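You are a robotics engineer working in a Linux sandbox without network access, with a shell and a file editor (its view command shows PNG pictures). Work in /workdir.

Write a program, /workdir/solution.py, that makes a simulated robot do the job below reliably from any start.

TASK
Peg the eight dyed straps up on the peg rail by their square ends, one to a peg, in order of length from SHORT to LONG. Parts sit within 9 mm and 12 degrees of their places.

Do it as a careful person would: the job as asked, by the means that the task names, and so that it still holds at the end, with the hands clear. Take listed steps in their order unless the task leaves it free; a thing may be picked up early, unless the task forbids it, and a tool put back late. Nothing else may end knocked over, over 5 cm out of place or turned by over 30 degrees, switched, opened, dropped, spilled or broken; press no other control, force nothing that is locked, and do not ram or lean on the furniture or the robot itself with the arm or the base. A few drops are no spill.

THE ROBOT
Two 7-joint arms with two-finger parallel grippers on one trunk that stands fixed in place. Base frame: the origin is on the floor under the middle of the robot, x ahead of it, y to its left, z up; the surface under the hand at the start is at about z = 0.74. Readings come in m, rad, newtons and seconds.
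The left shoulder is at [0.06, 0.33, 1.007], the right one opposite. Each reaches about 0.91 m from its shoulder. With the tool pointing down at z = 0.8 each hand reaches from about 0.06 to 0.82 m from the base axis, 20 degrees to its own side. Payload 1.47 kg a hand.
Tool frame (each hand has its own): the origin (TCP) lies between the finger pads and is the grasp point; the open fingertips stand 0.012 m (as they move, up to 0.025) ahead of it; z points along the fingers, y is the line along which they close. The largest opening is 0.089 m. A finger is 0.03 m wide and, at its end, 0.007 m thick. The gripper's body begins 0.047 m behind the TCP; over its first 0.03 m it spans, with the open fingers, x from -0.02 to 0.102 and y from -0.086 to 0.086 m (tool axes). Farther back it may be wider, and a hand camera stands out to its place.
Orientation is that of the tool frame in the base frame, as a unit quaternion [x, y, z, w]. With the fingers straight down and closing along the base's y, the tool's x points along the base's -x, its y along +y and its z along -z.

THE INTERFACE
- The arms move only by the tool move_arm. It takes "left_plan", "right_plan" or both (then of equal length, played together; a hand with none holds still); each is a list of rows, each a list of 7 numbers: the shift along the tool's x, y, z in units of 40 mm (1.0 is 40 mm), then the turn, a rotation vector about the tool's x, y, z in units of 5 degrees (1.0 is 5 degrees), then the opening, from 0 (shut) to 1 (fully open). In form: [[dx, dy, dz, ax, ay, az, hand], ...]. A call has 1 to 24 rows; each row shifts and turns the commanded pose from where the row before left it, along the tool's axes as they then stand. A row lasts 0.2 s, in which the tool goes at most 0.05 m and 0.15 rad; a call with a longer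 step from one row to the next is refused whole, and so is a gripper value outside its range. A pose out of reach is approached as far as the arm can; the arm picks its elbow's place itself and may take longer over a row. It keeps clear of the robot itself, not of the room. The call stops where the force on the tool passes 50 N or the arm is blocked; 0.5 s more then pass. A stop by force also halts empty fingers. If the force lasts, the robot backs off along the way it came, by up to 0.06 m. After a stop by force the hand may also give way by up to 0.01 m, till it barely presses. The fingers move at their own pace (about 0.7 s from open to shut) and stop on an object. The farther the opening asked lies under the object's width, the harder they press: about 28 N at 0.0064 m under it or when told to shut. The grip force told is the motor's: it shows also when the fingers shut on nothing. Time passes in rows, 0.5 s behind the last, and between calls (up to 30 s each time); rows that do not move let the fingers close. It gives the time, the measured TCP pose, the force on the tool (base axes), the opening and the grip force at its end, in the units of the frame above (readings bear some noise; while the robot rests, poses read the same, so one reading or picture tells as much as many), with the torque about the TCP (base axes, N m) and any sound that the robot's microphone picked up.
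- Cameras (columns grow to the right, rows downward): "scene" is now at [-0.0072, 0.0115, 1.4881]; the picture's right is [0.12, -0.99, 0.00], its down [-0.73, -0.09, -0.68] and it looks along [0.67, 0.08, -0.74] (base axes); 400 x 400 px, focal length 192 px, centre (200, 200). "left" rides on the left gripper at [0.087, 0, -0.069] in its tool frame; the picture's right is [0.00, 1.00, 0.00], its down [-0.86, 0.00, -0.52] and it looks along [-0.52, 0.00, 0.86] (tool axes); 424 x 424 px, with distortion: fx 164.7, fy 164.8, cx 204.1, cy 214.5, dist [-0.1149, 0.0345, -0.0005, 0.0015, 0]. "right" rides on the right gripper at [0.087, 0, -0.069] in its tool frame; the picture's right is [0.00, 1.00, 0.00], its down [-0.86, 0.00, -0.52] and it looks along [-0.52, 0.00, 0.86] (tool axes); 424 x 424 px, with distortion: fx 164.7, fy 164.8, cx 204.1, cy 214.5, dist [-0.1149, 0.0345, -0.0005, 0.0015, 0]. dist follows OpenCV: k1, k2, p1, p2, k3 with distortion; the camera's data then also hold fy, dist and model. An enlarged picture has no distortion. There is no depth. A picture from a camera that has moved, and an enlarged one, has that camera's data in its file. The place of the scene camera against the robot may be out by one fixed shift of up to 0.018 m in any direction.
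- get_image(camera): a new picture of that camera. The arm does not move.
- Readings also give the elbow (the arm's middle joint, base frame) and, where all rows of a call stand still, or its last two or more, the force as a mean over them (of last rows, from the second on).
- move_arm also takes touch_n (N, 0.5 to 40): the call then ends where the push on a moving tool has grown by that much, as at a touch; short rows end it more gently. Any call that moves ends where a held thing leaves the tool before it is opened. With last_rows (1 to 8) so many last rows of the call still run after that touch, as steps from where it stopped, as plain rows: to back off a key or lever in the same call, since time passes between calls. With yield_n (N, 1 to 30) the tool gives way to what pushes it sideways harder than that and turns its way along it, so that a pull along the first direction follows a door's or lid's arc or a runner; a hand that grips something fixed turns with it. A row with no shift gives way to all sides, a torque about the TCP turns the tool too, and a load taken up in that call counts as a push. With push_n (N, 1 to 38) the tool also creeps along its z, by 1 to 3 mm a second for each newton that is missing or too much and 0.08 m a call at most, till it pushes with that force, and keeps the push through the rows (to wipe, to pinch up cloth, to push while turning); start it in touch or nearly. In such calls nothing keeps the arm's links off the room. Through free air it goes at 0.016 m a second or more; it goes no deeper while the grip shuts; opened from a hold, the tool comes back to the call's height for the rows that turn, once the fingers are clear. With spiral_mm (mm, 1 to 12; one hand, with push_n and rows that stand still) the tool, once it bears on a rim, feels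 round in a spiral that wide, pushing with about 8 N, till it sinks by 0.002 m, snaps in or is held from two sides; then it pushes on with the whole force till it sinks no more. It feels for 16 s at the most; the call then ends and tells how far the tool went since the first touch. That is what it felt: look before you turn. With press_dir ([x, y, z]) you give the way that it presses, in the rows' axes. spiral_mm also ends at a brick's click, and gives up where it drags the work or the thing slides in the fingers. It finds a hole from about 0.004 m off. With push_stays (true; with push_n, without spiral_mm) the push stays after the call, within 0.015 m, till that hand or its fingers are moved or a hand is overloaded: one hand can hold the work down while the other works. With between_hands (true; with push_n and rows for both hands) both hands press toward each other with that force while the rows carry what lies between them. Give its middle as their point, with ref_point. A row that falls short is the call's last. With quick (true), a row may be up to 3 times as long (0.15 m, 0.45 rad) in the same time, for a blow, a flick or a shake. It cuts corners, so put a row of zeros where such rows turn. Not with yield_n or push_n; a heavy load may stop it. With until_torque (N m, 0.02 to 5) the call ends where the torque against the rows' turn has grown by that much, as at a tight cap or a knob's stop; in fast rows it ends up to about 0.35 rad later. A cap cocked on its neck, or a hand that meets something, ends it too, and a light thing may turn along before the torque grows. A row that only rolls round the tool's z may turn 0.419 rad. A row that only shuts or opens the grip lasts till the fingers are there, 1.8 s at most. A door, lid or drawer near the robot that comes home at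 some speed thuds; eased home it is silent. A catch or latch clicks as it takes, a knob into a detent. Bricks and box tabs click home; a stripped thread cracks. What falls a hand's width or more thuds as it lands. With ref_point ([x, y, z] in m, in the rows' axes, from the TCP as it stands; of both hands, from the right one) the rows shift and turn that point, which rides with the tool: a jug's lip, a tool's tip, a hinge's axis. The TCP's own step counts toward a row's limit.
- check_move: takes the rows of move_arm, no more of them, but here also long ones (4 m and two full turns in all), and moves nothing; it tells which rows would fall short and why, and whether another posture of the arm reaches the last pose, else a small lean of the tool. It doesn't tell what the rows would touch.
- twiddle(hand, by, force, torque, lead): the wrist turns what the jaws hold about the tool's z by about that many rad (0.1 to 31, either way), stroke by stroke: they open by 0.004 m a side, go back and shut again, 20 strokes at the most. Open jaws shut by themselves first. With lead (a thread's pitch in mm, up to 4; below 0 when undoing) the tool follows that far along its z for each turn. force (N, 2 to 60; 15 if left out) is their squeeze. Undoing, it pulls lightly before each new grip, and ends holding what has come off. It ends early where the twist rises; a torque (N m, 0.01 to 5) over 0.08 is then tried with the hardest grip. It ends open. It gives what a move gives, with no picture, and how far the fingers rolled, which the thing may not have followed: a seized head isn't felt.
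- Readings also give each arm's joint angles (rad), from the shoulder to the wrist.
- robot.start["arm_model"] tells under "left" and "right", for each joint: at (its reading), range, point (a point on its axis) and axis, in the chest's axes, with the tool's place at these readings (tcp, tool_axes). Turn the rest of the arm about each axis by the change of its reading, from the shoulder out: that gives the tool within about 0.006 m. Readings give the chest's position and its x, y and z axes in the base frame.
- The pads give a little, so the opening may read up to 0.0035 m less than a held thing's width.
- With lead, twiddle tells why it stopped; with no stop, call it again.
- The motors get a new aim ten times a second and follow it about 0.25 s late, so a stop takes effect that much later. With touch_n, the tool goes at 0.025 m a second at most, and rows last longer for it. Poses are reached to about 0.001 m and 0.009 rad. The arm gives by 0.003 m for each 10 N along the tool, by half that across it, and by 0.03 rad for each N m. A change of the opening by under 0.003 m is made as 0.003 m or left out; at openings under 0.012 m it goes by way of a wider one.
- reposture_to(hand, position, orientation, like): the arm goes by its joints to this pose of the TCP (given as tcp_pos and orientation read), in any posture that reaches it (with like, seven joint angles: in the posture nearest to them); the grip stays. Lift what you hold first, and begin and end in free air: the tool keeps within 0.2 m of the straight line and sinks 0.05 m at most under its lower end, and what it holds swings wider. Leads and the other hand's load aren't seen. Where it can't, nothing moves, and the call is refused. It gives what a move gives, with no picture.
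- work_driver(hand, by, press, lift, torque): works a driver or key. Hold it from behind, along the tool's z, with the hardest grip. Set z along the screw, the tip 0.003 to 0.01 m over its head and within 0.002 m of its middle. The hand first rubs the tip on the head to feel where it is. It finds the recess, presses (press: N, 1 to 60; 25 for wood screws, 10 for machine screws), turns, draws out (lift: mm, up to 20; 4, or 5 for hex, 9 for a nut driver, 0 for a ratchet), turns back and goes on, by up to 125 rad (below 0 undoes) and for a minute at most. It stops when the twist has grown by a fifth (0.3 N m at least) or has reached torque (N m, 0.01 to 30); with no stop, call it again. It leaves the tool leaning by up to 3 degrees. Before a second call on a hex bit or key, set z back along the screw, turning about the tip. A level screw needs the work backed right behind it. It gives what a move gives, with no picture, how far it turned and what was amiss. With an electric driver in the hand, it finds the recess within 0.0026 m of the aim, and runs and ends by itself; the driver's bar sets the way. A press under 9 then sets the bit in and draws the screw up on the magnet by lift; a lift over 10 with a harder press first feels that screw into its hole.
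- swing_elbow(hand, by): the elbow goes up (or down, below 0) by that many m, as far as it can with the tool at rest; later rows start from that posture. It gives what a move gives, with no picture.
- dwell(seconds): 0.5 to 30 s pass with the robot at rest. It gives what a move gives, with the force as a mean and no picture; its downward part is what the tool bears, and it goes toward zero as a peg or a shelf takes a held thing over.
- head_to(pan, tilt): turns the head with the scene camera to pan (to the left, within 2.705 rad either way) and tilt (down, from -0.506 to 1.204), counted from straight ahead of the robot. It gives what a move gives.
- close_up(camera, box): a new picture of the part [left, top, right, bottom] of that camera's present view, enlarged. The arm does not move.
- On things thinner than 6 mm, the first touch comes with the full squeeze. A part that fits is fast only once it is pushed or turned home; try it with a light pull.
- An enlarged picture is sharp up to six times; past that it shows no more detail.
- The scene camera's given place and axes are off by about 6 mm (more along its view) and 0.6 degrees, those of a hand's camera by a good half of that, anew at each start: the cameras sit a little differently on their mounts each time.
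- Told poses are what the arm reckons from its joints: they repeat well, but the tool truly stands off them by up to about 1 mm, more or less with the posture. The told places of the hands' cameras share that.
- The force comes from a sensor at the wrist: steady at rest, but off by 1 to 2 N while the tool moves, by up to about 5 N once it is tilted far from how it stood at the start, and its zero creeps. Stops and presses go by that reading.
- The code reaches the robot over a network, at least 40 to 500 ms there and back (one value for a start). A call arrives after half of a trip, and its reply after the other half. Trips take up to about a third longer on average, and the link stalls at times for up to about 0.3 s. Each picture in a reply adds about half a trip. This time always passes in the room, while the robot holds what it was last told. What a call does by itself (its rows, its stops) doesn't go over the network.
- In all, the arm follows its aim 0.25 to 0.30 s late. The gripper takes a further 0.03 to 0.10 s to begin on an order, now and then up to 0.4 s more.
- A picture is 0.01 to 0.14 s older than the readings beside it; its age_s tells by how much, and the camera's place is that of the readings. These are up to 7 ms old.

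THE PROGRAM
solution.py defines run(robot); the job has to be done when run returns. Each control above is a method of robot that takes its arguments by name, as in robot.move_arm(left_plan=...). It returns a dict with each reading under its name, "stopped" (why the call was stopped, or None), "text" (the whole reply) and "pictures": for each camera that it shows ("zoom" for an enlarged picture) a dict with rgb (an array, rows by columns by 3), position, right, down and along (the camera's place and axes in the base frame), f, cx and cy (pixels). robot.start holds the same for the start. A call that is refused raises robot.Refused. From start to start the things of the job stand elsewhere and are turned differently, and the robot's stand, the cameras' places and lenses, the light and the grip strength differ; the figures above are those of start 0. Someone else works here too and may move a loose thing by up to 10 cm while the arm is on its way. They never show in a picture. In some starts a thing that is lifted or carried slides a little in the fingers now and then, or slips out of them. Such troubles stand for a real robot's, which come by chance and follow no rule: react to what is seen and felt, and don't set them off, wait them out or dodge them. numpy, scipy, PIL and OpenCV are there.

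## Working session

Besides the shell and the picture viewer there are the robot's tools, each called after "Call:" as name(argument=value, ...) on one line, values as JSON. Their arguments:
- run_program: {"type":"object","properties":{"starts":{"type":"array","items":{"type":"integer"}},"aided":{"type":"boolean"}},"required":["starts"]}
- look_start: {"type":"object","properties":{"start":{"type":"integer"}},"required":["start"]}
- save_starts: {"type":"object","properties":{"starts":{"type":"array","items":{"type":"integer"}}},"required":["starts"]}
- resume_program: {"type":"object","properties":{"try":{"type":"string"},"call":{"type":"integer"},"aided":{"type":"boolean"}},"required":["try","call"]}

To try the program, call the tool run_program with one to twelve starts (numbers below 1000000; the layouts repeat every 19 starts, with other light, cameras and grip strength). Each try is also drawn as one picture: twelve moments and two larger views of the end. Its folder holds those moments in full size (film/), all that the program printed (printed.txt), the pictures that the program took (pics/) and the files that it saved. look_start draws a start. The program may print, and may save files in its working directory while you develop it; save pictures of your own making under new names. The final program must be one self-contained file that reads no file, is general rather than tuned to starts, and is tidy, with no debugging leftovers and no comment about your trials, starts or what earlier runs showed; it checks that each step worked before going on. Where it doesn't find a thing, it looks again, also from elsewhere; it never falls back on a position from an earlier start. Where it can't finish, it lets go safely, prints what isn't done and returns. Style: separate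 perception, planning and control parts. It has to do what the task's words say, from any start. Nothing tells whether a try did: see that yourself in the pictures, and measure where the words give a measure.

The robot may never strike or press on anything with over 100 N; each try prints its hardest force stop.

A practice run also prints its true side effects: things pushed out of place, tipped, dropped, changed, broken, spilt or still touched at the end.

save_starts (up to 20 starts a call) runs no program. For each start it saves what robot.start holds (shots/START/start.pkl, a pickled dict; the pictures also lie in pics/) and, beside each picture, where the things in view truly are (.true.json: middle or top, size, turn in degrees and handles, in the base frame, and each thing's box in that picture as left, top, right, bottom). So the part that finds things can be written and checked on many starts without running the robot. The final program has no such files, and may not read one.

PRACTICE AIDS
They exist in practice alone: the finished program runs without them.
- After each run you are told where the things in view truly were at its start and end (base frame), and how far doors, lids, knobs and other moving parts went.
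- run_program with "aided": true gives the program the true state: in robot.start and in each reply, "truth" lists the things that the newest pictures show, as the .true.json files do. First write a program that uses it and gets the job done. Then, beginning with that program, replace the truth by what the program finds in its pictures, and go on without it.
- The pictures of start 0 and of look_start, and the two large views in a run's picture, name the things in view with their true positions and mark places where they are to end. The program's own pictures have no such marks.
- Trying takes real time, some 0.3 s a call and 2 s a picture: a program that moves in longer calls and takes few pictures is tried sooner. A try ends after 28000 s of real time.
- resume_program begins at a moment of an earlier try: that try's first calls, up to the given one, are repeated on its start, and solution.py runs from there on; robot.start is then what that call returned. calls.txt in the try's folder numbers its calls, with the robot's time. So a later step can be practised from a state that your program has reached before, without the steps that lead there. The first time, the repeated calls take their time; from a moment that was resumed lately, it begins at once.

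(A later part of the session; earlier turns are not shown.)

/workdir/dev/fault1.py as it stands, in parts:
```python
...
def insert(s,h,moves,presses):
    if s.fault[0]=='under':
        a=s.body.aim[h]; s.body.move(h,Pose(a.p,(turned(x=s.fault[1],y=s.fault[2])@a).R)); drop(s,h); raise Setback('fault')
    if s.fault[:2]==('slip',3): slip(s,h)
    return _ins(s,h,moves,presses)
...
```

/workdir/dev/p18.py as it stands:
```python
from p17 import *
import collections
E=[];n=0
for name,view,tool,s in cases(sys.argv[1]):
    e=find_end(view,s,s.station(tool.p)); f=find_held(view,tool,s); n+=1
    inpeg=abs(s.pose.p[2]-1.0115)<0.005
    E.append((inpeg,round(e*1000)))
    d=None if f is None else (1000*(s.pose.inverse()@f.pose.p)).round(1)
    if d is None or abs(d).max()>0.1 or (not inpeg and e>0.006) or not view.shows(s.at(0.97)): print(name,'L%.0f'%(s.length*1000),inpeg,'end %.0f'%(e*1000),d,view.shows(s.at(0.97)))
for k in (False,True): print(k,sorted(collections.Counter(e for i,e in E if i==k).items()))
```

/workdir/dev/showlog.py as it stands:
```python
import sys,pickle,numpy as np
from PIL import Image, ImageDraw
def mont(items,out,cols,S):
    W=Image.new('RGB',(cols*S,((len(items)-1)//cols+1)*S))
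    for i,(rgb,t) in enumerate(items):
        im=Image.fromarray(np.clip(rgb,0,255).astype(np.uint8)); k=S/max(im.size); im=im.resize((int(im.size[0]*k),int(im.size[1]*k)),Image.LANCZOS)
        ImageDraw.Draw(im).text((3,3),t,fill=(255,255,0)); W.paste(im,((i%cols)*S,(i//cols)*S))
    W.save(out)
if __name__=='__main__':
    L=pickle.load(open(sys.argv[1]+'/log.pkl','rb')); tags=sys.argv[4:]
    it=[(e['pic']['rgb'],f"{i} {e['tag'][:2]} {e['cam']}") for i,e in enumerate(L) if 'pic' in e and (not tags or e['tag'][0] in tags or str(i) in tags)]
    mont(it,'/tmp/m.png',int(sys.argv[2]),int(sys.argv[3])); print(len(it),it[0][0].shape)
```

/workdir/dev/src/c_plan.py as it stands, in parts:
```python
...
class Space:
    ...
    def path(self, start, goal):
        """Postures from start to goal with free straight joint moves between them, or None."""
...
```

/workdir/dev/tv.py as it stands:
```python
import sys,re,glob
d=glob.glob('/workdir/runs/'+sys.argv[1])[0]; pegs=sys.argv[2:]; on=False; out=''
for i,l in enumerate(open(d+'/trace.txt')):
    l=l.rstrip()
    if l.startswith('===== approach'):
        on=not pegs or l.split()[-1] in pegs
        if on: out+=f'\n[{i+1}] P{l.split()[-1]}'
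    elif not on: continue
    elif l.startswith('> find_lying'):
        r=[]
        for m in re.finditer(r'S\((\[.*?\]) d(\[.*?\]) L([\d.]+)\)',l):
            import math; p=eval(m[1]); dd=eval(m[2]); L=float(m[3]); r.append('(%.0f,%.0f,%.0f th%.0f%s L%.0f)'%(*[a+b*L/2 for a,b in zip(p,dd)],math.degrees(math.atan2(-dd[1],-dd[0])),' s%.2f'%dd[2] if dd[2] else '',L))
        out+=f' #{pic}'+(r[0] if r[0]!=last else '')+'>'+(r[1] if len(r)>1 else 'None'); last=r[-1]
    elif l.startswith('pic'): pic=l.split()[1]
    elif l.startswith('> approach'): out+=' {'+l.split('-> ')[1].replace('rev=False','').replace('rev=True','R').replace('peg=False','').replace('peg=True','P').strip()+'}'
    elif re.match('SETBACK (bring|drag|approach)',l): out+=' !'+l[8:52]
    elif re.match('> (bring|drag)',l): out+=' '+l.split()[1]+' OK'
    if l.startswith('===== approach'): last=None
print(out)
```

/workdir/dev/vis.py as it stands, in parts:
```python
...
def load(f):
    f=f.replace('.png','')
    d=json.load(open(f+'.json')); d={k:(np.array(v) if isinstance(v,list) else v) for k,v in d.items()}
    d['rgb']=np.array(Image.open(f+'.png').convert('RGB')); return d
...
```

Call:
run_program(starts=[6668,3,11])

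```text
start 6668: the program ran to its end; ended at 2640 s after 1234 calls; force stops 2, the hardest at 62 N; side effects: none; picture: runs/036_start6668/film.png
truly, at the start (base frame, m): black dyed short strap middle [0.358, -0.125, 0.759], turned -95.0 degrees; brown dyed short strap middle [0.378, 0.083, 0.759], turned -95.0 degrees; black dyed short strap middle [0.348, -0.228, 0.759], turned -95.0 degrees; beige dyed short strap middle [0.368, -0.021, 0.759], turned -95.0 degrees; brown dyed short strap middle [0.382, 0.134, 0.759], turned -95.0 degrees; black dyed short strap middle [0.353, -0.176, 0.759], turned -95.0 degrees; red dyed short strap middle [0.373, 0.031, 0.759], turned -95.0 degrees; black dyed short strap middle [0.363, -0.073, 0.759], turned -95.0 degrees; second rail peg jaw middle [0.575, 0.1, 1.022], turned to -0.0 degrees (shut 0.0, open 27.0); third rail peg jaw middle [0.575, 0.04, 1.022], turned to -0.0 degrees (shut 0.0, open 27.0); first rail peg jaw middle [0.575, 0.16, 1.022], turned to -0.0 degrees (shut 0.0, open 27.0); fourth rail peg jaw middle [0.575, -0.02, 1.022], turned to -0.0 degrees (shut 0.0, open 27.0); fifth rail peg jaw middle [0.575, -0.08, 1.022], turned to -0.0 degrees (shut 0.0, open 27.0); seventh rail peg jaw middle [0.575, -0.2, 1.022], turned to -0.0 degrees (shut 0.0, open 27.0); sixth rail peg jaw middle [0.575, -0.14, 1.022], turned to -0.0 degrees (shut 0.0, open 27.0); eighth rail peg jaw middle [0.575, -0.26, 1.022], turned to -0.0 degrees (shut 0.0, open 27.0)
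truly, at the end (base frame, m): black dyed short strap middle [0.579, 0.161, 0.959], turned -90.0 degrees; brown dyed short strap middle [0.579, 0.101, 0.951], turned -90.0 degrees; black dyed short strap middle [0.579, 0.041, 0.943], turned -90.0 degrees; beige dyed short strap middle [0.579, -0.02, 0.935], turned -90.0 degrees; brown dyed short strap middle [0.579, -0.08, 0.928], turned 90.0 degrees; black dyed short strap middle [0.407, -0.185, 0.749], turned -7.0 degrees; red dyed short strap middle [0.326, 0.044, 0.759], turned -109.0 degrees; black dyed short strap middle [0.579, -0.26, 0.906], turned -90.0 degrees; eighth rail peg jaw middle [0.575, -0.26, 1.022], turned to 4.9 degrees (shut 0.0, open 27.0); seventh rail peg jaw middle [0.575, -0.2, 1.022], turned to -0.0 degrees (shut 0.0, open 27.0); first rail peg jaw middle [0.575, 0.16, 1.022], turned to 5.2 degrees (shut 0.0, open 27.0); sixth rail peg jaw middle [0.575, -0.14, 1.022], turned to -0.0 degrees (shut 0.0, open 27.0); second rail peg jaw middle [0.575, 0.1, 1.022], turned to 4.8 degrees (shut 0.0, open 27.0); fifth rail peg jaw middle [0.575, -0.08, 1.022], turned to 5.3 degrees (shut 0.0, open 27.0); third rail peg jaw middle [0.575, 0.04, 1.022], turned to 5.0 degrees (shut 0.0, open 27.0); fourth rail peg jaw middle [0.575, -0.02, 1.022], turned to 5.0 degrees (shut 0.0, open 27.0)
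truly, parts that move: second rail peg jaw turns from 0 (shut) to 27 (open) degrees: -0 at the start, -0 to 18.1 on the way, 4.8 at the end; third rail peg jaw turns from 0 (shut) to 27 (open) degrees: -0 at the start, -0 to 19.2 on the way, 5 at the end; first rail peg jaw turns from 0 (shut) to 27 (open) degrees: -0 at the start, -0 to 19.3 on the way, 5.2 at the end; fourth rail peg jaw turns from 0 (shut) to 27 (open) degrees: -0 at the start, -0 to 18.7 on the way, 5 at the end; fifth rail peg jaw turns from 0 (shut) to 27 (open) degrees: -0 at the start, -0 to 20.6 on the way, 5.3 at the end; seventh rail peg jaw turns from 0 (shut) to 27 (open) degrees: -0 at the start, -0 to -0 on the way, -0 at the end; sixth rail peg jaw turns from 0 (shut) to 27 (open) degrees: -0 at the start, -0 to 20.3 on the way, -0 at the end; eighth rail peg jaw turns from 0 (shut) to 27 (open) degrees: -0 at the start, -0 to 19.5 on the way, 4.9 at the end
Peg 4: the strap slid too far in the fingers; looking again.
Peg 5: the left arm was stopped: stopped (left hand): the force on the tool passed its limit at 50 N (the readings are from after the stop); the commanded pose is now the measured one; looking again.
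Peg 6: the left hand was stopped: stopped in row 3 (left hand): the force on the tool passed its limit at 62 N (the readings are from after the stop); the commanded pose is now the measured one; looking again.
Peg 8: the peg does not hold the strap; looking again.
Peg 7: the strap slid too far in the fingers; looking again.
Peg 6: the strap no longer lies where it was seen; looking again.
Peg 6: the strap no longer lies where it was seen; looking again.
Peg 6: the strap no longer lies where it was seen; looking again.
Peg 6: the strap no longer lies where it was seen; looking again.
Peg 6: the strap no longer lies where it was seen; looking again.
Peg 6: the strap no longer lies where it was seen; looking again.
Peg 6: the strap no longer lies where it was seen; looking again.
Peg 6: the strap no longer lies where it was seen; looking again.
Peg 6: the strap no longer lies where it was seen; looking again.
Peg 6: the strap no longer lies where it was seen; looking again.
Peg 6: the strap no longer lies where it was seen; looking again.
Peg 6: the peg does not hold the strap; looking again.
Peg 6: the strap no longer lies where it was seen; looking again.
Peg 7: the strap no longer lies where it was seen; looking again.
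Peg 7: the strap no longer lies where it was seen; looking again.
Peg 7: the strap no longer lies where it was seen; looking again.
Peg 7: the strap lies out of reach; looking again.
Not done: no strap hangs in pegs [6, 7], counted from the left.

start 3: the program ran to its end; ended at 5256 s after 2055 calls; force stops 0; side effects: none; picture: runs/036_start3/film.png
truly, at the start (base frame, m): black dyed short strap middle [0.629, -0.064, 0.759], turned -88.0 degrees; brown dyed short strap middle [0.621, 0.144, 0.759], turned -88.0 degrees; black dyed short strap middle [0.634, -0.168, 0.759], turned -88.0 degrees; beige dyed short strap middle [0.625, 0.04, 0.759], turned -88.0 degrees; brown dyed short strap middle [0.619, 0.196, 0.759], turned -88.0 degrees; black dyed short strap middle [0.631, -0.116, 0.759], turned -88.0 degrees; red dyed short strap middle [0.623, 0.092, 0.759], turned -88.0 degrees; black dyed short strap middle [0.627, -0.012, 0.759], turned -88.0 degrees; seventh rail peg jaw middle [0.675, -0.15, 1.022], turned to -0.0 degrees (shut 0.0, open 27.0); second rail peg jaw middle [0.675, 0.15, 1.022], turned to -0.0 degrees (shut 0.0, open 27.0); sixth rail peg jaw middle [0.675, -0.09, 1.022], turned to -0.0 degrees (shut 0.0, open 27.0); eighth rail peg jaw middle [0.675, -0.21, 1.022], turned to -0.0 degrees (shut 0.0, open 27.0); third rail peg jaw middle [0.675, 0.09, 1.022], turned to -0.0 degrees (shut 0.0, open 27.0); first rail peg jaw middle [0.675, 0.21, 1.022], turned to -0.0 degrees (shut 0.0, open 27.0); fifth rail peg jaw middle [0.675, -0.03, 1.022], turned to -0.0 degrees (shut 0.0, open 27.0); fourth rail peg jaw middle [0.675, 0.03, 1.022], turned to -0.0 degrees (shut 0.0, open 27.0)
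truly, at the end (base frame, m): black dyed short strap middle [0.679, 0.209, 0.958], turned -90.0 degrees; brown dyed short strap middle [0.631, 0.177, 0.745], turned -180.0 degrees; black dyed short strap middle [0.679, 0.089, 0.944], turned -90.0 degrees; beige dyed short strap middle [0.679, 0.028, 0.937], turned -90.0 degrees; brown dyed short strap middle [0.726, 0.001, 0.751], turned 91.0 degrees; black dyed short strap middle [0.679, -0.092, 0.923], turned -90.0 degrees; red dyed short strap middle [0.679, -0.152, 0.917], turned -90.0 degrees; black dyed short strap middle [0.679, -0.211, 0.909], turned -90.0 degrees; eighth rail peg jaw middle [0.674, -0.21, 1.022], turned to 5.4 degrees (shut 0.0, open 27.0); first rail peg jaw middle [0.675, 0.21, 1.022], turned to 4.7 degrees (shut 0.0, open 27.0); seventh rail peg jaw middle [0.675, -0.15, 1.022], turned to 5.1 degrees (shut 0.0, open 27.0); second rail peg jaw middle [0.675, 0.15, 1.022], turned to -0.0 degrees (shut 0.0, open 27.0); sixth rail peg jaw middle [0.675, -0.09, 1.022], turned to 4.7 degrees (shut 0.0, open 27.0); third rail peg jaw middle [0.675, 0.09, 1.022], turned to 5.0 degrees (shut 0.0, open 27.0)
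truly, parts that move: seventh rail peg jaw turns from 0 (shut) to 27 (open) degrees: -0 at the start, -0 to 20.3 on the way, 5.1 at the end; second rail peg jaw turns from 0 (shut) to 27 (open) degrees: -0 at the start, -0 to 18.4 on the way, -0 at the end; sixth rail peg jaw turns from 0 (shut) to 27 (open) degrees: -0 at the start, -0 to 16.5 on the way, 4.7 at the end; eighth rail peg jaw turns from 0 (shut) to 27 (open) degrees: -0 at the start, -0 to 21.7 on the way, 5.4 at the end; third rail peg jaw turns from 0 (shut) to 27 (open) degrees: -0 at the start, -0 to 19.6 on the way, 5 at the end; first rail peg jaw turns from 0 (shut) to 27 (open) degrees: -0 at the start, -0 to 17.9 on the way, 4.7 at the end; fifth rail peg jaw turns from 0 (shut) to 27 (open) degrees: -0 at the start, -0 to 17 on the way, -0 at the end; fourth rail peg jaw turns from 0 (shut) to 27 (open) degrees: -0 at the start, -0 to 20.2 on the way, 5.3 at the end
Peg 1: the strap does not sit well in the peg; looking again.
Peg 2: the strap is not seen in the hand; looking again.
Peg 2: the strap did not go into the peg; looking again.
Peg 2: the strap no longer lies where it was seen; looking again.
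Peg 4: the strap is not seen in the hand; looking again.
Peg 2: the strap no longer lies where it was seen; looking again.
Peg 2: the strap no longer lies where it was seen; looking again.
Peg 2: the peg does not hold the strap; looking again.
Peg 4: the strap no longer lies where it was seen; looking again.
Peg 4: the strap no longer lies where it was seen; looking again.
Peg 5: the strap is not seen in the hand; looking again.
Peg 5: the fingers missed the strap's edges; looking again.
Peg 6: the peg does not hold the strap; looking again.
Peg 5: the peg does not hold the strap; looking again.
Peg 5: the fingers missed the strap's edges; looking again.
Peg 5: the strap lies out of reach; looking again.
Peg 7: the strap is not seen in the hand; looking again.
Peg 8: the strap is not seen in the hand; looking again.
Peg 8: the fingers missed the strap's edges; looking again.
Peg 8: the fingers missed the strap's edges; looking again.
Peg 6: the strap no longer lies where it was seen; looking again.
Peg 8: the fingers missed the strap's edges; looking again.
Peg 6: the strap was not felt; looking again.
Peg 6: the strap no longer lies where it was seen; looking again.
Peg 6: the strap no longer lies where it was seen; looking again.
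Peg 6: the strap no longer lies where it was seen; looking again.
Peg 6: the strap was not felt; looking again.
Peg 5: the strap no longer lies where it was seen; looking again.
Peg 5: the strap no longer lies where it was seen; looking again.
Peg 5: the strap lies out of reach; looking again.
Peg 5: the strap no longer lies where it was seen; looking again.
Peg 5: the strap no longer lies where it was seen; looking again.
Peg 5: the strap lies out of reach; looking again.
Peg 5: the strap lies out of reach; looking again.
Not done: no strap hangs in pegs [2, 5], counted from the left.

start 11: the program ran to its end; ended at 1361 s after 865 calls; force stops 0; side effects: none; picture: runs/036_start11/film.png
truly, at the start (base frame, m): black dyed short strap middle [0.586, -0.022, 0.759], turned -97.0 degrees; brown dyed short strap middle [0.611, 0.184, 0.759], turned -97.0 degrees; black dyed short strap middle [0.574, -0.126, 0.759], turned -97.0 degrees; beige dyed short strap middle [0.598, 0.081, 0.759], turned -97.0 degrees; brown dyed short strap middle [0.617, 0.236, 0.759], turned -97.0 degrees; black dyed short strap middle [0.58, -0.074, 0.759], turned -97.0 degrees; red dyed short strap middle [0.604, 0.133, 0.759], turned -97.0 degrees; black dyed short strap middle [0.592, 0.029, 0.759], turned -97.0 degrees; seventh rail peg jaw middle [0.775, -0.1, 1.022], turned to -0.0 degrees (shut 0.0, open 27.0); eighth rail peg jaw middle [0.775, -0.16, 1.022], turned to -0.0 degrees (shut 0.0, open 27.0); sixth rail peg jaw middle [0.775, -0.04, 1.022], turned to -0.0 degrees (shut 0.0, open 27.0); second rail peg jaw middle [0.775, 0.2, 1.022], turned to -0.0 degrees (shut 0.0, open 27.0)
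truly, at the end (base frame, m): black dyed short strap middle [0.779, 0.26, 0.957], turned -90.0 degrees; brown dyed short strap middle [0.779, 0.201, 0.949], turned -90.0 degrees; black dyed short strap middle [0.779, 0.14, 0.942], turned -90.0 degrees; beige dyed short strap middle [0.779, 0.08, 0.936], turned 90.0 degrees; brown dyed short strap middle [0.779, 0.02, 0.926], turned -90.0 degrees; black dyed short strap middle [0.779, -0.04, 0.919], turned -90.0 degrees; red dyed short strap middle [0.779, -0.099, 0.911], turned -90.0 degrees; black dyed short strap middle [0.779, -0.16, 0.903], turned -90.0 degrees
truly, parts that move: seventh rail peg jaw turns from 0 (shut) to 27 (open) degrees: -0 at the start, -0 to 18.5 on the way, 4.9 at the end; eighth rail peg jaw turns from 0 (shut) to 27 (open) degrees: -0 at the start, -0 to 19.4 on the way, 5.1 at the end; sixth rail peg jaw turns from 0 (shut) to 27 (open) degrees: -0 at the start, -0 to 20.4 on the way, 5.3 at the end; second rail peg jaw turns from 0 (shut) to 27 (open) degrees: -0 at the start, -0 to 17.8 on the way, 5 at the end; first rail peg jaw turns from 0 (shut) to 27 (open) degrees: -0 at the start, -0 to 14.6 on the way, 4.8 at the end; third rail peg jaw turns from 0 (shut) to 27 (open) degrees: -0 at the start, -0 to 19.6 on the way, 5 at the end; fourth rail peg jaw turns from 0 (shut) to 27 (open) degrees: -0 at the start, -0 to 21.7 on the way, 5.5 at the end; fifth rail peg jaw turns from 0 (shut) to 27 (open) degrees: -0 at the start, -0 to 21.4 on the way, 4.9 at the end
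Peg 1: the peg does not hold the strap; looking again.
Peg 2: the strap is not seen in the hand; looking again.
Peg 4: the strap is not seen in the hand; looking again.
Peg 4: the peg does not hold the strap; looking again.
Peg 5: the strap is not seen in the hand; looking again.
Peg 5: the peg does not hold the strap; looking again.
Peg 6: the peg does not hold the strap; looking again.
Peg 7: the strap no longer lies where it was seen; looking again.
Peg 7: the strap no longer lies where it was seen; looking again.
All straps hang in their pegs, from SHORT to LONG.
```

```bash
cd /workdir; python3 dev/tv.py '036*t11' | cut -c1-230; python3 dev/tv.py '036*6668' 3 4 5 6 7 | cut -c1-200;  grep '> find_held' runs/036_start11/trace.txt | sed -n '9,22p' | cut -c12-210
```

```text
[39] P0 #8(586,-21,760 th-7 L110)>(588,-22,760 th-6 L111) {left 0.047 22  P} !bring the peg does not hold the strap
[124] P0 #15(592,-22,760 th-6 L110)>(593,-22,760 th-6 L110) {left 0.047 22  P} bring OK
[173] P1 #20(612,186,760 th-7 L125)>(612,185,760 th-7 L125) {left 0.054 15  P} !bring the strap is not seen in the hand
[232] P1 #26(611,187,760 th-7 L125)>(611,186,760 th-6 L125) {left 0.054 15  P} bring OK
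[278] P2 #31(573,-125,760 th-7 L141)>(574,-126,760 th-6 L139) {right 0.062 8  P} bring OK
[327] P3 #36(599,83,760 th-7 L155)>(599,81,760 th-6 L154) {right 0.069 0  P} !bring the strap is not seen in the hand
[414] P3 #56(586,135,760 th-5 L155)>None #57>(586,134,760 th-5 L162) {right 0.069 0  P} !bring the peg does not hold the strap
[493] P3 #64(577,143,760 th85 L155)>(572,140,764 th85 s-0.01 L153) {left 0.069 8  P} bring OK
[543] P4 #69(618,238,760 th-7 L169)>(618,236,760 th-7 L169) {left 0.077 8  P} !bring the strap is not seen in the hand
[627] P4 #89(589,-75,760 th-6 L169)>(616,27,760 th174 L173) #90>None #91>(615,26,760 th173 L172) {left 0.078 0  P} !bring the peg does not hold the strap
[728] P4 {None} drag OK
[758] P4 #107(802,22,742 th-0 L169)>(808,22,742 th0 L174) {left 0.131 20} bring OK
[783] P4 #108(618,238,760 th-7 L169)>(613,239,760 th-8 L170) {left 0.077 0  P} bring OK
[826] P5 #113(579,-73,760 th-7 L186)>(582,-73,760 th-7 L185) {left 0.085 0  P} !bring the peg does not hold the strap
[901] P5 #120(533,-66,760 th-7 L186)>(535,-66,760 th-7 L185) {left 0.085 0  P} bring OK
[945] P6 #125(586,30,760 th-9 L199)>None #126>None !approach the strap no longer lies where it w
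[977] P6 #130(586,30,760 th-9 L199)>None #131>None !approach the strap no longer lies where it w
[1007] P6 #135(538,143,760 th-5 L199)>(530,144,755 th-7 s-0.16 L202) #136>(529,144,756 th-7 s-0.16 L201) {left 0.093 8  P} bring OK
[1040] P6 #137(605,134,760 th-7 L199)>(603,135,760 th-7 L201) {left 0.091 8  P} bring OK
[1088] P7 #142(578,31,760 th-9 L216)>(580,30,760 th-9 L216) {left 0.100 0  P} bring OK
[1137] P7 #146(590,32,760 th-7 L216)>(592,32,760 th-7 L215) {left 0.100 0  P} bring OK

[185] P3 #23(369,-21,760 th-6 L154)>(369,-22,760 th-5 L155) {right 0.069 0  P} !bring the strap slid too far in the fingers
[251] P3 #30(368,-22,760 th-5 L154)>(368,-21,760 th-5 L154) {left 0.069 0  P} bring OK
[296] P4 #35(384,134,760 th-6 L169)>(383,135,760 th-5 L169) {left 0.076 0  P} !bring the left arm was stopped: stopped (lef
[371] P4 #42(445,-23,760 th162 L169)>(382,-73,758 th-3 s-0.04 L170) #43>None #44>(442,-19,752 th163 s-0.14 L169) #45>(440,-20,754 th164 s-0.17 L168) {left 0.077 0  P} bring OK
[437] P5 #50(354,-177,760 th-6 L185)>(354,-175,760 th-6 L184) {left 0.085 0  P} !bring the left hand was stopped: stopped in 
[535] P7 #71(299,-57,760 th-18 L215)>(299,-56,760 th-18 L213) {left 0.100 0  P} !bring the peg does not hold the strap
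[634] P6 #92(337,40,760 th-19 L199)>(335,41,760 th-19 L198) {left 0.092 0  P} !bring the strap slid too far in the fingers
[717] P7 #112(270,-48,760 th-18 L215)>(269,-47,760 th-18 L214) {left 0.100 0  P} bring OK
[792] P5 #130(400,-82,760 th176 L185)>None #131>None !approach the strap no longer lies where it w
[852] P5 #149(400,-82,760 th176 L185)>None #150>None !approach the strap no longer lies where it w
[912] P5 #168(399,-81,760 th176 L185)>None #169>None !approach the strap no longer lies where it w
[972] P5 #187(400,-82,760 th176 L185)>None #188>None !approach the strap no longer lies where it w
[1032] P5 #206(376,-80,760 th-4 L185)>None #207>None !approach the strap no longer lies where it w
[1088] P5 #225(399,-82,760 th176 L185)>None #226>None !approach the strap no longer lies where it w
[1149] P5 #244(399,-82,760 th176 L185)>None #245>None !approach the strap no longer lies where it w
[1209] P5 #263(400,-82,760 th176 L185)>None #264>None !approach the strap no longer lies where it w
[1270] P5 #282(400,-82,760 th176 L185)>None #283>None !approach the strap no longer lies where it w
[1331] P5 #301(400,-82,760 th176 L185)>(330,-70,741 th-102 s-0.12 L186) #302>None #303>None !approach the strap no longer lies where it w
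[1393] P5 #321(400,-82,760 th176 L185)>None #322>(342,-78,755 th-3 s0.11 L179) #323>None #324>None !approach the strap no longer lies where it w
[1461] P5 #342(400,-82,760 th176 L185)>(344,-76,757 th-3 s0.09 L180) #343>(351,-77,757 th-3 s0.12 L179) {left 0.082 22  P} !bring the peg does not hold the strap
[1568] P5 #364(399,-83,760 th176 L185)>(332,-73,747 th70 s0.01 L179) #365>None #366>None !approach the strap no longer lies where it w
[1631] P6 #384(457,-78,760 th-2 L199)>None #385>None !approach the strap no longer lies where it w
[1689] P6 #403(456,-79,760 th-2 L199)>None #404>None !approach the strap no longer lies where it w
[1747] P6 #422(457,-78,760 th-2 L199)>None #423>None !approach the strap no longer lies where it w
[1804] P7 #441(447,-67,760 th-2 L215)>(460,-73,742 th-2 L214) #442>(460,-74,742 th-2 L214) {left 0.099 0  P} bring OK
[1851] P6 #447(456,-78,760 th-2 L199)>None #448>(769,-382,749 th-35 s0.06 L204) {None} !drag the strap lies out of reach
 [0.7044, 0.2, 0.9681] S([729.4, 200.2, 1024.2] d[-0.157, -0.003, -0.988] L124.9) -> S([729.4, 200.2, 1024.2] d[-0.157, -0.003, -0.988] L124.9)
 [0.7191, 0.2005, 0.9298] S([744.2, 200.7, 985.8] d[-0.158, -0.003, -0.987] L124.9) -> S([744.2, 200.7, 985.8] d[-0.158, -0.003, -0.987] L124.9)
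 [0.7627, 0.2009, 0.9537] S([778.6, 201.2, 1013.0] d[0.001, -0.004, -1.0] L124.9) -> S([778.6, 201.2, 1013.0] d[0.001, -0.004, -1.0] L124.9)
 [0.7094, 0.1406, 0.9602] S([729.6, 140.7, 1023.4] d[-0.089, -0.002, -0.996] L138.7) -> S([729.6, 140.7, 1023.4] d[-0.089, -0.002, -0.996] L138.7)
 [0.7246, 0.1399, 0.9222] S([744.9, 140.0, 985.4] d[-0.09, -0.002, -0.996] L138.7) -> S([744.9, 140.0, 985.4] d[-0.09, -0.002, -0.996] L138.7)
 [0.7644, 0.1399, 0.9479] S([779.2, 140.1, 1012.6] d[-0.005, -0.004, -1.0] L138.7) -> S([779.2, 140.1, 1012.6] d[-0.005, -0.004, -1.0] L138.7)
 [0.7165, 0.0798, 0.954] S([730.1, 79.8, 1023.2] d[0.0, 0.0, -1.0] L154.1) -> S([730.1, 79.8, 1023.2] d[0.0, 0.0, -1.0] L154.1)
 [0.7166, 0.0803, 0.954] S([730.1, 80.4, 1023.5] d[-0.004, -0.0, -1.0] L161.8) -> S([730.1, 80.4, 1023.5] d[-0.004, -0.0, -1.0] L161.8)
 [0.7322, 0.0803, 0.9174] S([745.7, 80.4, 986.9] d[-0.004, -0.0, -1.0] L161.8) -> S([745.7, 80.4, 986.9] d[-0.004, -0.0, -1.0] L161.8)
 [0.7099, 0.0837, 0.9537] S([722.4, 84.0, 1023.3] d[0.01, -0.003, -1.0] L161.8) -> S([708.9, 84.3, 1021.9] d[0.181, -0.008, -0.984] L161.8)
 [0.7113, 0.0803, 0.9715] S([729.9, 80.4, 1023.1] d[-0.081, 0.001, -0.997] L152.7) -> S([729.9, 80.4, 1023.1] d[-0.081, 0.001, -0.997] L152.7)
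 [0.7261, 0.0797, 0.9342] S([744.9, 79.9, 985.8] d[-0.084, -0.002, -0.996] L152.7) -> S([744.9, 79.9, 985.8] d[-0.084, -0.002, -0.996] L152.7)
 [0.7638, 0.0801, 0.9596] S([775.3, 80.3, 1013.3] d[0.055, -0.003, -0.998] L152.7) -> S([775.3, 80.3, 1013.3] d[0.055, -0.003, -0.998] L152.7)
 [0.7095, 0.0207, 0.9461] S([730.4, 20.8, 1023.4] d[-0.08, -0.002, -0.997] L169.4) -> S([730.4, 20.8, 1023.4] d[-0.08, -0.002, -0.997] L169.4)
```

```bash
cd /workdir; cat > dev/m2.py <<'EOF'
import sys,pickle,glob
sys.path.insert(0,'/workdir/dev')
from showlog import mont
it=[]
for a in sys.argv[3:]:
    if not a.isdigit(): L=pickle.load(open(glob.glob('/workdir/runs/'+a)[0]+'/log.pkl','rb')); n=a
    else: e=L[int(a)]; it.append((e['pic']['rgb'],f"{n} {a} {e['tag'][0]} {e['cam']}"))
mont(it,'/tmp/m.png',int(sys.argv[1]),int(sys.argv[2]))
EOF
sed -n '356,414p' runs/036_start11/trace.txt | grep -E '^pic|S\(' | grep -v hangs| cut -c1-80 | tr '\n' ';' | cut -c1-1500; python3 dev/m2.py 4 350 '036*t11' 38 39 56 57 72 91 126 '036*6668' 119 131 385 '036*t3' 30 34
```

```text
pic 38 see_held right;pic 39 survey scene;pic 40 scan_table scene;pic 41 scan_table scene;     S([661.5, 194.7, 741.5] d[0.501, -0.865, 0.0] L159.5);     S([671.6, -83.9, 759.5] d[-0.993, 0.118, 0.0] L185.8);     S([699.1, 17.8, 759.5] d[-0.993, 0.12, 0.0] L215.4);     S([702.4, 227.8, 759.5] d[-0.992, 0.124, 0.0] L169.6);pic 42 scan_table scene;pic 43 scan_table scene;pic 44 scan_table scene;pic 45 scan_table scene;pic 46 scan_table scene;pic 47 scan_table scene;     S([671.5, -83.9, 759.5] d[-0.993, 0.119, 0.0] L185.3);     S([661.4, 194.7, 741.5] d[0.501, -0.865, 0.0] L159.9);     S([699.1, 17.7, 759.5] d[-0.993, 0.12, 0.0] L215.1);     S([702.2, 227.7, 759.5] d[-0.992, 0.125, 0.0] L169.4);     S([662.6, 128.0, 759.5] d[-0.996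, 0.095, 0.0] L157.0);pic 48 scan_table left;pic 49 scan_table left;pic 50 scan_table left;pic 51 scan_table left;     S([652.2, 192.8, 741.5] d[0.509, -0.861, 0.0] L165.1);     S([506.8, -61.2, 759.5] d[0.993, -0.115, 0.0] L171.2);     S([505.8, 42.5, 759.5] d[0.994, -0.112, 0.0] L199.1);pic 52 scan_table right;pic 53 scan_table right;pic 54 scan_table right;pic 55 scan_table right;     S([649.4, 202.8, 741.5] d[0.514, -0.858, 0.0] L165.1);     S([700.4, 226.3, 759.5] d[-0.994, 0.107, 0.0] L169.5);     S([508.1, 38.2, 759.5] d[0.994, -0.11, 0.0] L196.3);     S([508.1, -66.0, 759.5] d[0.994, -0.11, 0.0] L170.0);
```

View /tmp/m.png

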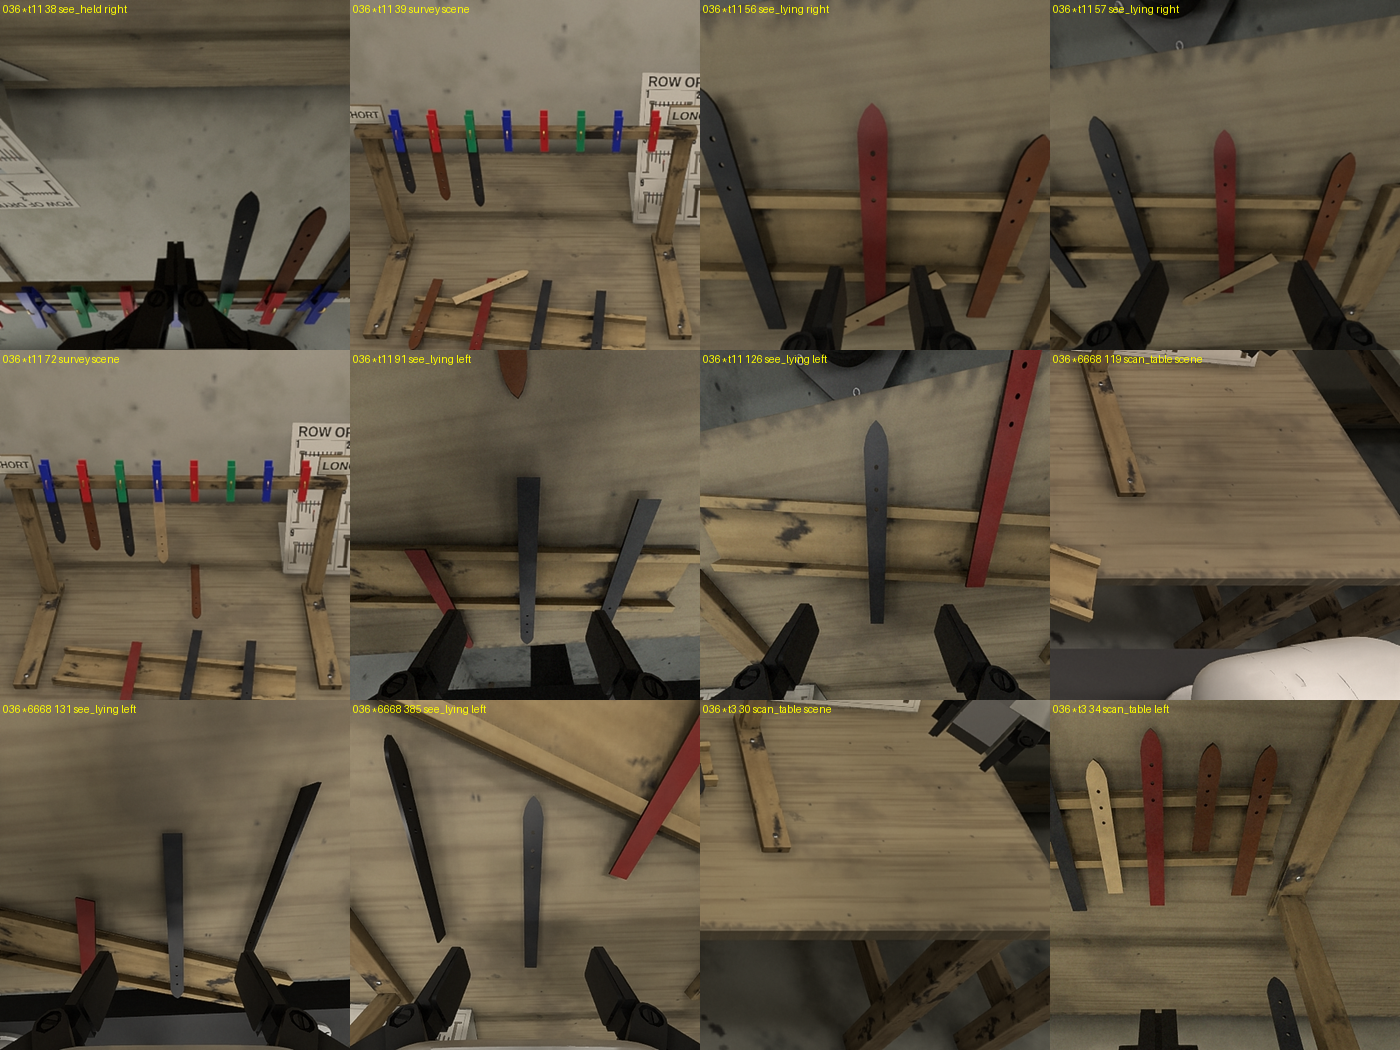

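```bash
cd /workdir; f=runs/036_start6668/trace.txt; for n in $(grep -n 'FAULT slip' $f | cut -d: -f1); do sed -n "$((n-1)),$((n+32))p" $f | awk '/===== /{exit} {print}' | grep -v 'w 0.0 \|^pic' | cut -c1-165; echo; done
```

```text
t229.2 move r [0.5321, -0.019, 0.9172] F [-0.3, 0.1, -0.2] w 0.0187  
FAULT slip
t231.1 move r [0.5318, -0.0192, 0.916] F [-0.1, 0.0, -0.3] w 0.0187  
> find_held [0.5318, -0.0192, 0.916] S([545.4, -19.3, 985.0] d[-0.002, 0.001, -1.0] L154.7) -> S([545.3, -19.2, 906.0] d[-0.002, 0.001, -1.0] L154.7)
> find_held [0.5317, -0.0192, 0.916] S([545.2, -19.2, 906.0] d[-0.002, -0.0, -1.0] L154.7) -> S([545.2, -19.2, 906.0] d[-0.002, -0.0, -1.0] L154.7)
t241.0 move r [0.5321, -0.0196, 0.9365] F [0.1, 0.3, -0.6] w 0.0187  
t243.3 repo r [0.5118, -0.0696, 0.9506] F [0.1, -0.3, -0.3] w 0.0187 dq 0.19 
t245.2 repo r [0.4771, -0.0362, 0.9568] F [0.0, 0.0, -0.5] w 0.0187 dq 0.03 
t246.8 repo r [0.4926, -0.0527, 0.9691] F [-0.1, 0.0, -0.1] w 0.0187 dq 0.05 
t248.4 repo r [0.4562, -0.0298, 0.8577] F [-0.2, 0.0, -0.2] w 0.0187 dq 0.03 
t250.1 move r [0.4554, -0.0301, 0.7977] F [0.0, 0.0, 0.2] w 0.0187  

t347.0 move l [0.5324, -0.08, 0.9095] F [-1.5, 0.6, -0.1] w 0.0187  
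FAULT slip
t348.9 move l [0.5328, -0.0793, 0.9094] F [-1.4, 0.6, 0.1] w 0.0187  
> find_held [0.5328, -0.0793, 0.9094] S([546.1, -79.1, 985.7] d[-0.002, -0.003, -1.0] L169.3) -> S([546.0, -79.2, 971.1] d[-0.002, -0.003, -1.0] L169.3)
t350.9 move l [0.564, -0.0792, 0.9241] F [-1.7, 0.5, -0.4] w 0.0187  
> open_peg right [0.5442, -0.0855, 1.074] -> 0.0003
t356.7 move l [0.5632, -0.0796, 0.9242] F [-1.6, 0.3, -0.1] w 0.0187  
t358.5 move l [0.5658, -0.0792, 0.9516] F [-1.9, 0.5, -0.3] w 0.0187  
t359.4 move l [0.5664, -0.0796, 0.9512] F [-1.7, 0.5, 0.0] w 0.0187  
t365.3 move l [0.5669, -0.0796, 0.9476] F [-1.5, 0.4, -0.4] w 0.0187  
t366.2 move l [0.567, -0.0795, 0.951] F [-1.7, 0.3, -0.3] w 0.0187  
t368.0 move l [0.5634, -0.0793, 0.9238] F [-1.5, 0.7, -0.1] w 0.0187  
t370.3 move l [0.517, -0.0795, 0.9613] F [-1.6, 0.6, -0.3] w 0.0187  
> find_held [0.5174, -0.0793, 0.9612] S([530.7, -79.1, 1022.9] d[-0.004, -0.003, -1.0] L169.3) -> S([530.7, -79.1, 1022.9] d[-0.004, -0.003, -1.0] L169.3)
t377.2 repo l [0.5129, -0.0265, 0.923] F [-1.7, 0.5, 0.0] w 0.0187 dq 0.04 
t378.6 repo l [0.5108, -0.0669, 0.9069] F [0.1, 1.7, 4.8] w 0.0187 dq 0.06 
t380.1 repo l [0.4915, -0.067, 0.9098] F [2.7, 2.6, 17.0] w 0.0187 dq 0.10 
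t381.6 repo l [0.4594, -0.004, 0.8929] F [-4.6, -0.7, 14.8] w 0.0057 dq 0.30 stopped (left hand): the force on the tool passed its limit at 50 N (the readings are fr
SETBACK bring the left arm was stopped: stopped (left hand): the force on the tool passed its limit at 50 N (the readings are from after the stop); the commanded pos
t382.7 move l [0.458, -0.0037, 0.8944] F [-3.2, 1.3, 4.4] w 0.0031  stopped in row 1 (left hand): the force on the tool changed by as much as was asked; the commande
t384.2 move l [0.4581, -0.0037, 0.8942] F [-1.1, 0.9, 0.4] w 0.0359  
t385.2 move l [0.4594, -0.0033, 0.8907] F [-1.1, 1.0, 0.8] w 0.0359  

t508.1 move l [0.5627, -0.1392, 0.9036] F [-1.7, 0.3, 0.2] w 0.0187  
FAULT slip
t510.4 move l [0.5626, -0.1392, 0.9039] F [-1.6, 0.3, 0.3] w 0.0185  
> open_peg right [0.5408, -0.1475, 1.0685] -> 0.0002
t516.3 move l [0.5623, -0.1392, 0.9041] F [-1.8, 0.2, 0.4] w 0.0185  
t518.1 move l [0.5645, -0.1386, 0.9313] F [-1.4, 0.5, 0.3] w 0.0185  
t519.0 move l [0.5663, -0.1389, 0.9309] F [-1.4, 0.4, 0.6] w 0.0185  
t524.9 move l [0.5663, -0.139, 0.9272] F [-1.5, 0.3, 0.4] w 0.0185  
t526.0 move l [0.5663, -0.1388, 0.9304] F [-1.0, 0.7, 0.5] w 0.0185  
t527.8 move l [0.5631, -0.1388, 0.9037] F [-1.4, 0.5, 0.6] w 0.0185  
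t530.1 move l [0.5164, -0.1383, 0.9399] F [-1.2, 0.8, 0.0] w 0.0185  
> find_held [0.5165, -0.1386, 0.941] S([529.5, -138.6, 1022.4] d[0.002, -0.0, -1.0] L183.8) -> None
t537.4 repo l [0.4122, -0.1507, 0.9028] F [-0.5, 0.8, 0.6] w 0.0187 dq 0.01 
t538.9 repo l [0.371, -0.1771, 0.8758] F [10.3, 2.5, 26.8] w 0.0213 dq 0.07 
t540.1 move l [0.3731, -0.1788, 0.8734] F [0.9, 0.0, -0.7] w 0.0065  stopped in row 3 (left hand): the force on the tool passed its limit at 62 N (the readings are f
SETBACK bring the left hand was stopped: stopped in row 3 (left hand): the force on the tool passed its limit at 62 N (the readings are from after the stop); the com
t541.3 move l [0.3717, -0.1796, 0.8724] F [0.1, 0.2, -0.2] w 0.0023  stopped in row 1 (left hand): the force on the tool changed by as much as was asked; the command
t542.4 move l [0.3718, -0.1796, 0.8725] F [0.1, 0.2, -0.2] w 0.0359  
t543.3 move l [0.3717, -0.1797, 0.8734] F [0.1, 0.0, 0.2] w 0.0359  

t621.6 move l [0.5323, -0.2598, 0.8862] F [-1.4, 0.2, 0.0] w 0.0187  
FAULT slip
t623.7 move l [0.5322, -0.2598, 0.8862] F [-1.4, 0.2, 0.2] w 0.0187  
> find_held [0.5322, -0.2598, 0.8862] S([545.6, -259.7, 985.9] d[-0.002, -0.001, -1.0] L213.4) -> S([545.6, -259.7, 985.9] d[-0.002, -0.001, -1.0] L213.4)
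t625.6 move l [0.5631, -0.2598, 0.8863] F [-1.7, 0.4, 0.4] w 0.0187  
> open_peg right [0.5409, -0.2675, 1.0685] -> -0.0002
t632.2 move l [0.5632, -0.2594, 0.8865] F [-1.1, 0.6, 0.0] w 0.0187  
t634.0 move l [0.5651, -0.2592, 0.9135] F [-0.5, 0.3, 0.3] w 0.0187  
t634.9 move l [0.5654, -0.2593, 0.9132] F [-1.0, 0.4, -0.1] w 0.0187  
t641.6 move l [0.5662, -0.2594, 0.9097] F [-1.1, 0.3, 0.5] w 0.0187  
t642.5 move l [0.5662, -0.2594, 0.9132] F [-1.3, 0.3, 0.6] w 0.0187  
t644.3 move l [0.5635, -0.2595, 0.8862] F [-1.0, 0.4, 0.9] w 0.0187  
t646.6 move l [0.5167, -0.2596, 0.9232] F [-0.6, 0.5, 0.1] w 0.0187  
> find_held [0.5171, -0.2596, 0.9233] S([530.5, -259.3, 1023.0] d[-0.002, -0.003, -1.0] L213.4) -> S([530.5, -259.3, 1023.0] d[-0.002, -0.003, -1.0] L213.4)
t654.0 repo l [0.3591, -0.0934, 0.9134] F [-0.5, -0.1, 0.3] w 0.0187 dq 0.05 
t655.5 repo l [0.3318, -0.0604, 0.8728] F [0.0, -0.2, 0.2] w 0.0187 dq 0.03 
t657.1 repo l [0.3062, -0.0577, 0.8579] F [0.1, 0.1, 0.3] w 0.0187 dq 0.02 
t658.6 move l [0.3057, -0.0582, 0.7981] F [0.4, -0.6, 0.3] w 0.0187  

t741.6 repo l [0.5166, -0.1995, 0.9311] F [-1.4, 0.4, 0.7] w 0.0187 dq 0.01 
FAULT slip
t743.7 move l [0.5166, -0.1995, 0.9312] F [-1.4, 0.4, 0.8] w 0.0187  
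> find_held [0.5166, -0.1995, 0.9312] S([530.2, -199.5, 1022.4] d[0.001, -0.0, -1.0] L198.1) -> S([530.3, -199.5, 948.2] d[0.001, -0.0, -1.0] L198.1)
> find_held [0.5166, -0.1995, 0.9312] S([530.3, -199.5, 948.2] d[0.001, -0.0, -1.0] L198.1) -> S([530.3, -199.5, 948.2] d[0.001, -0.0, -1.0] L198.1)
t747.7 move l [0.5166, -0.1995, 0.9507] F [-1.1, 0.4, 0.4] w 0.0187  
t750.0 repo l [0.5216, -0.1865, 0.9663] F [-1.3, 1.0, 0.9] w 0.0187 dq 0.06 
t751.5 repo l [0.4816, -0.1278, 0.9628] F [-1.1, 1.5, 1.5] w 0.0187 dq 0.01 
t753.1 repo l [0.3918, 0.0005, 0.9265] F [-0.3, 1.5, 1.1] w 0.0187 dq 0.04 
t755.0 repo l [0.4132, 0.0149, 0.8579] F [0.3, -0.5, 0.3] w 0.0187 dq 0.01 
t756.7 move l [0.4129, 0.0155, 0.798] F [0.2, -0.1, 0.8] w 0.0187  
```

```bash
cd /workdir/dev; python3 p18.py '036*' 2>&1 | tail -32; grep -n -A1 'see_held' ../runs/036_start6668/trace.txt | grep -B1 None | grep pic
```

```text
/036_start11#9 L111 False end 27 [ 5.5 -0.7 13.3] True
/036_start11#10 L111 False end 0 [10.3  0.   0. ] True
/036_start11#21 L125 False end 0 None True
/036_start11#22 L125 False end 0 [28.4 -0.1  9.4] True
/036_start11#58 L162 False end 56 [0. 0. 0.] True
/036_start11#59 L162 False end 56 [0. 0. 0.] True
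/036_start11#60 L162 False end 51 [  1.2   0.4 -13.6] True
/036_start11#116 L185 False end 61 [60.8  0.   0. ] True
s/036_start3#9 L108 False end 20 [10.4  0.3 -8.3] True
s/036_start3#10 L108 False end 21 [0. 0. 0.] True
s/036_start3#12 L108 False end 21 [0. 0. 0.] True
s/036_start3#22 L123 False end 0 None True
s/036_start3#23 L123 False end 0 [ 29.6  -0.4 -14.2] True
s/036_start3#46 L125 False end 0 [  2.7   0.1 -19.1] True
s/036_start3#168 L121 False end 0 [ 1.3  0.3 -8.9] True
s/036_start3#295 L170 False end 0 [-4.5  0.   0. ] True
s/036_start3#297 L170 False end 0 [  0.7  -0.2 -13.1] True
36_start6668#9 L110 False end 15 [12.8  0.  -0. ] True
36_start6668#14 L125 False end 30 [29.9  0.   0. ] True
36_start6668#25 L155 False end 79 [79.  0.  0.] True
36_start6668#26 L155 False end 0 [0. 0. 0.] False
36_start6668#37 L169 False end 74 [74.3  0.   0. ] True
36_start6668#38 L169 False end 60 [18.4 -0.  -0. ] True
36_start6668#51 L184 False end 0 [3.5 0.  0. ] True
36_start6668#53 L184 False end 12 None True
36_start6668#73 L213 False end 30 [0. 0. 0.] True
36_start6668#93 L198 False end 74 [74.2  0.   0. ] True
36_start6668#94 L198 False end 0 [0. 0. 0.] False
36_start6668#346 L179 False end 0 [  1.9   0.2 -16.4] True
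False [(0, 73), (1, 1), (2, 1), (5, 1), (12, 1), (15, 1), (20, 1), (21, 2), (27, 1), (30, 2), (51, 1), (56, 2), (60, 1), (61, 1), (74, 2), (79, 1)]
True [(7, 1), (8, 1), (12, 2), (13, 6), (14, 3), (15, 3), (16, 3), (18, 1), (31, 1)]
482:pic 53 see_held left
```

```bash
cd /workdir; python3 dev/m2.py 4 330 '036*6668' 37 53 73 346 '036*t3' 10 46 168 295
```

```text
(no output)
```

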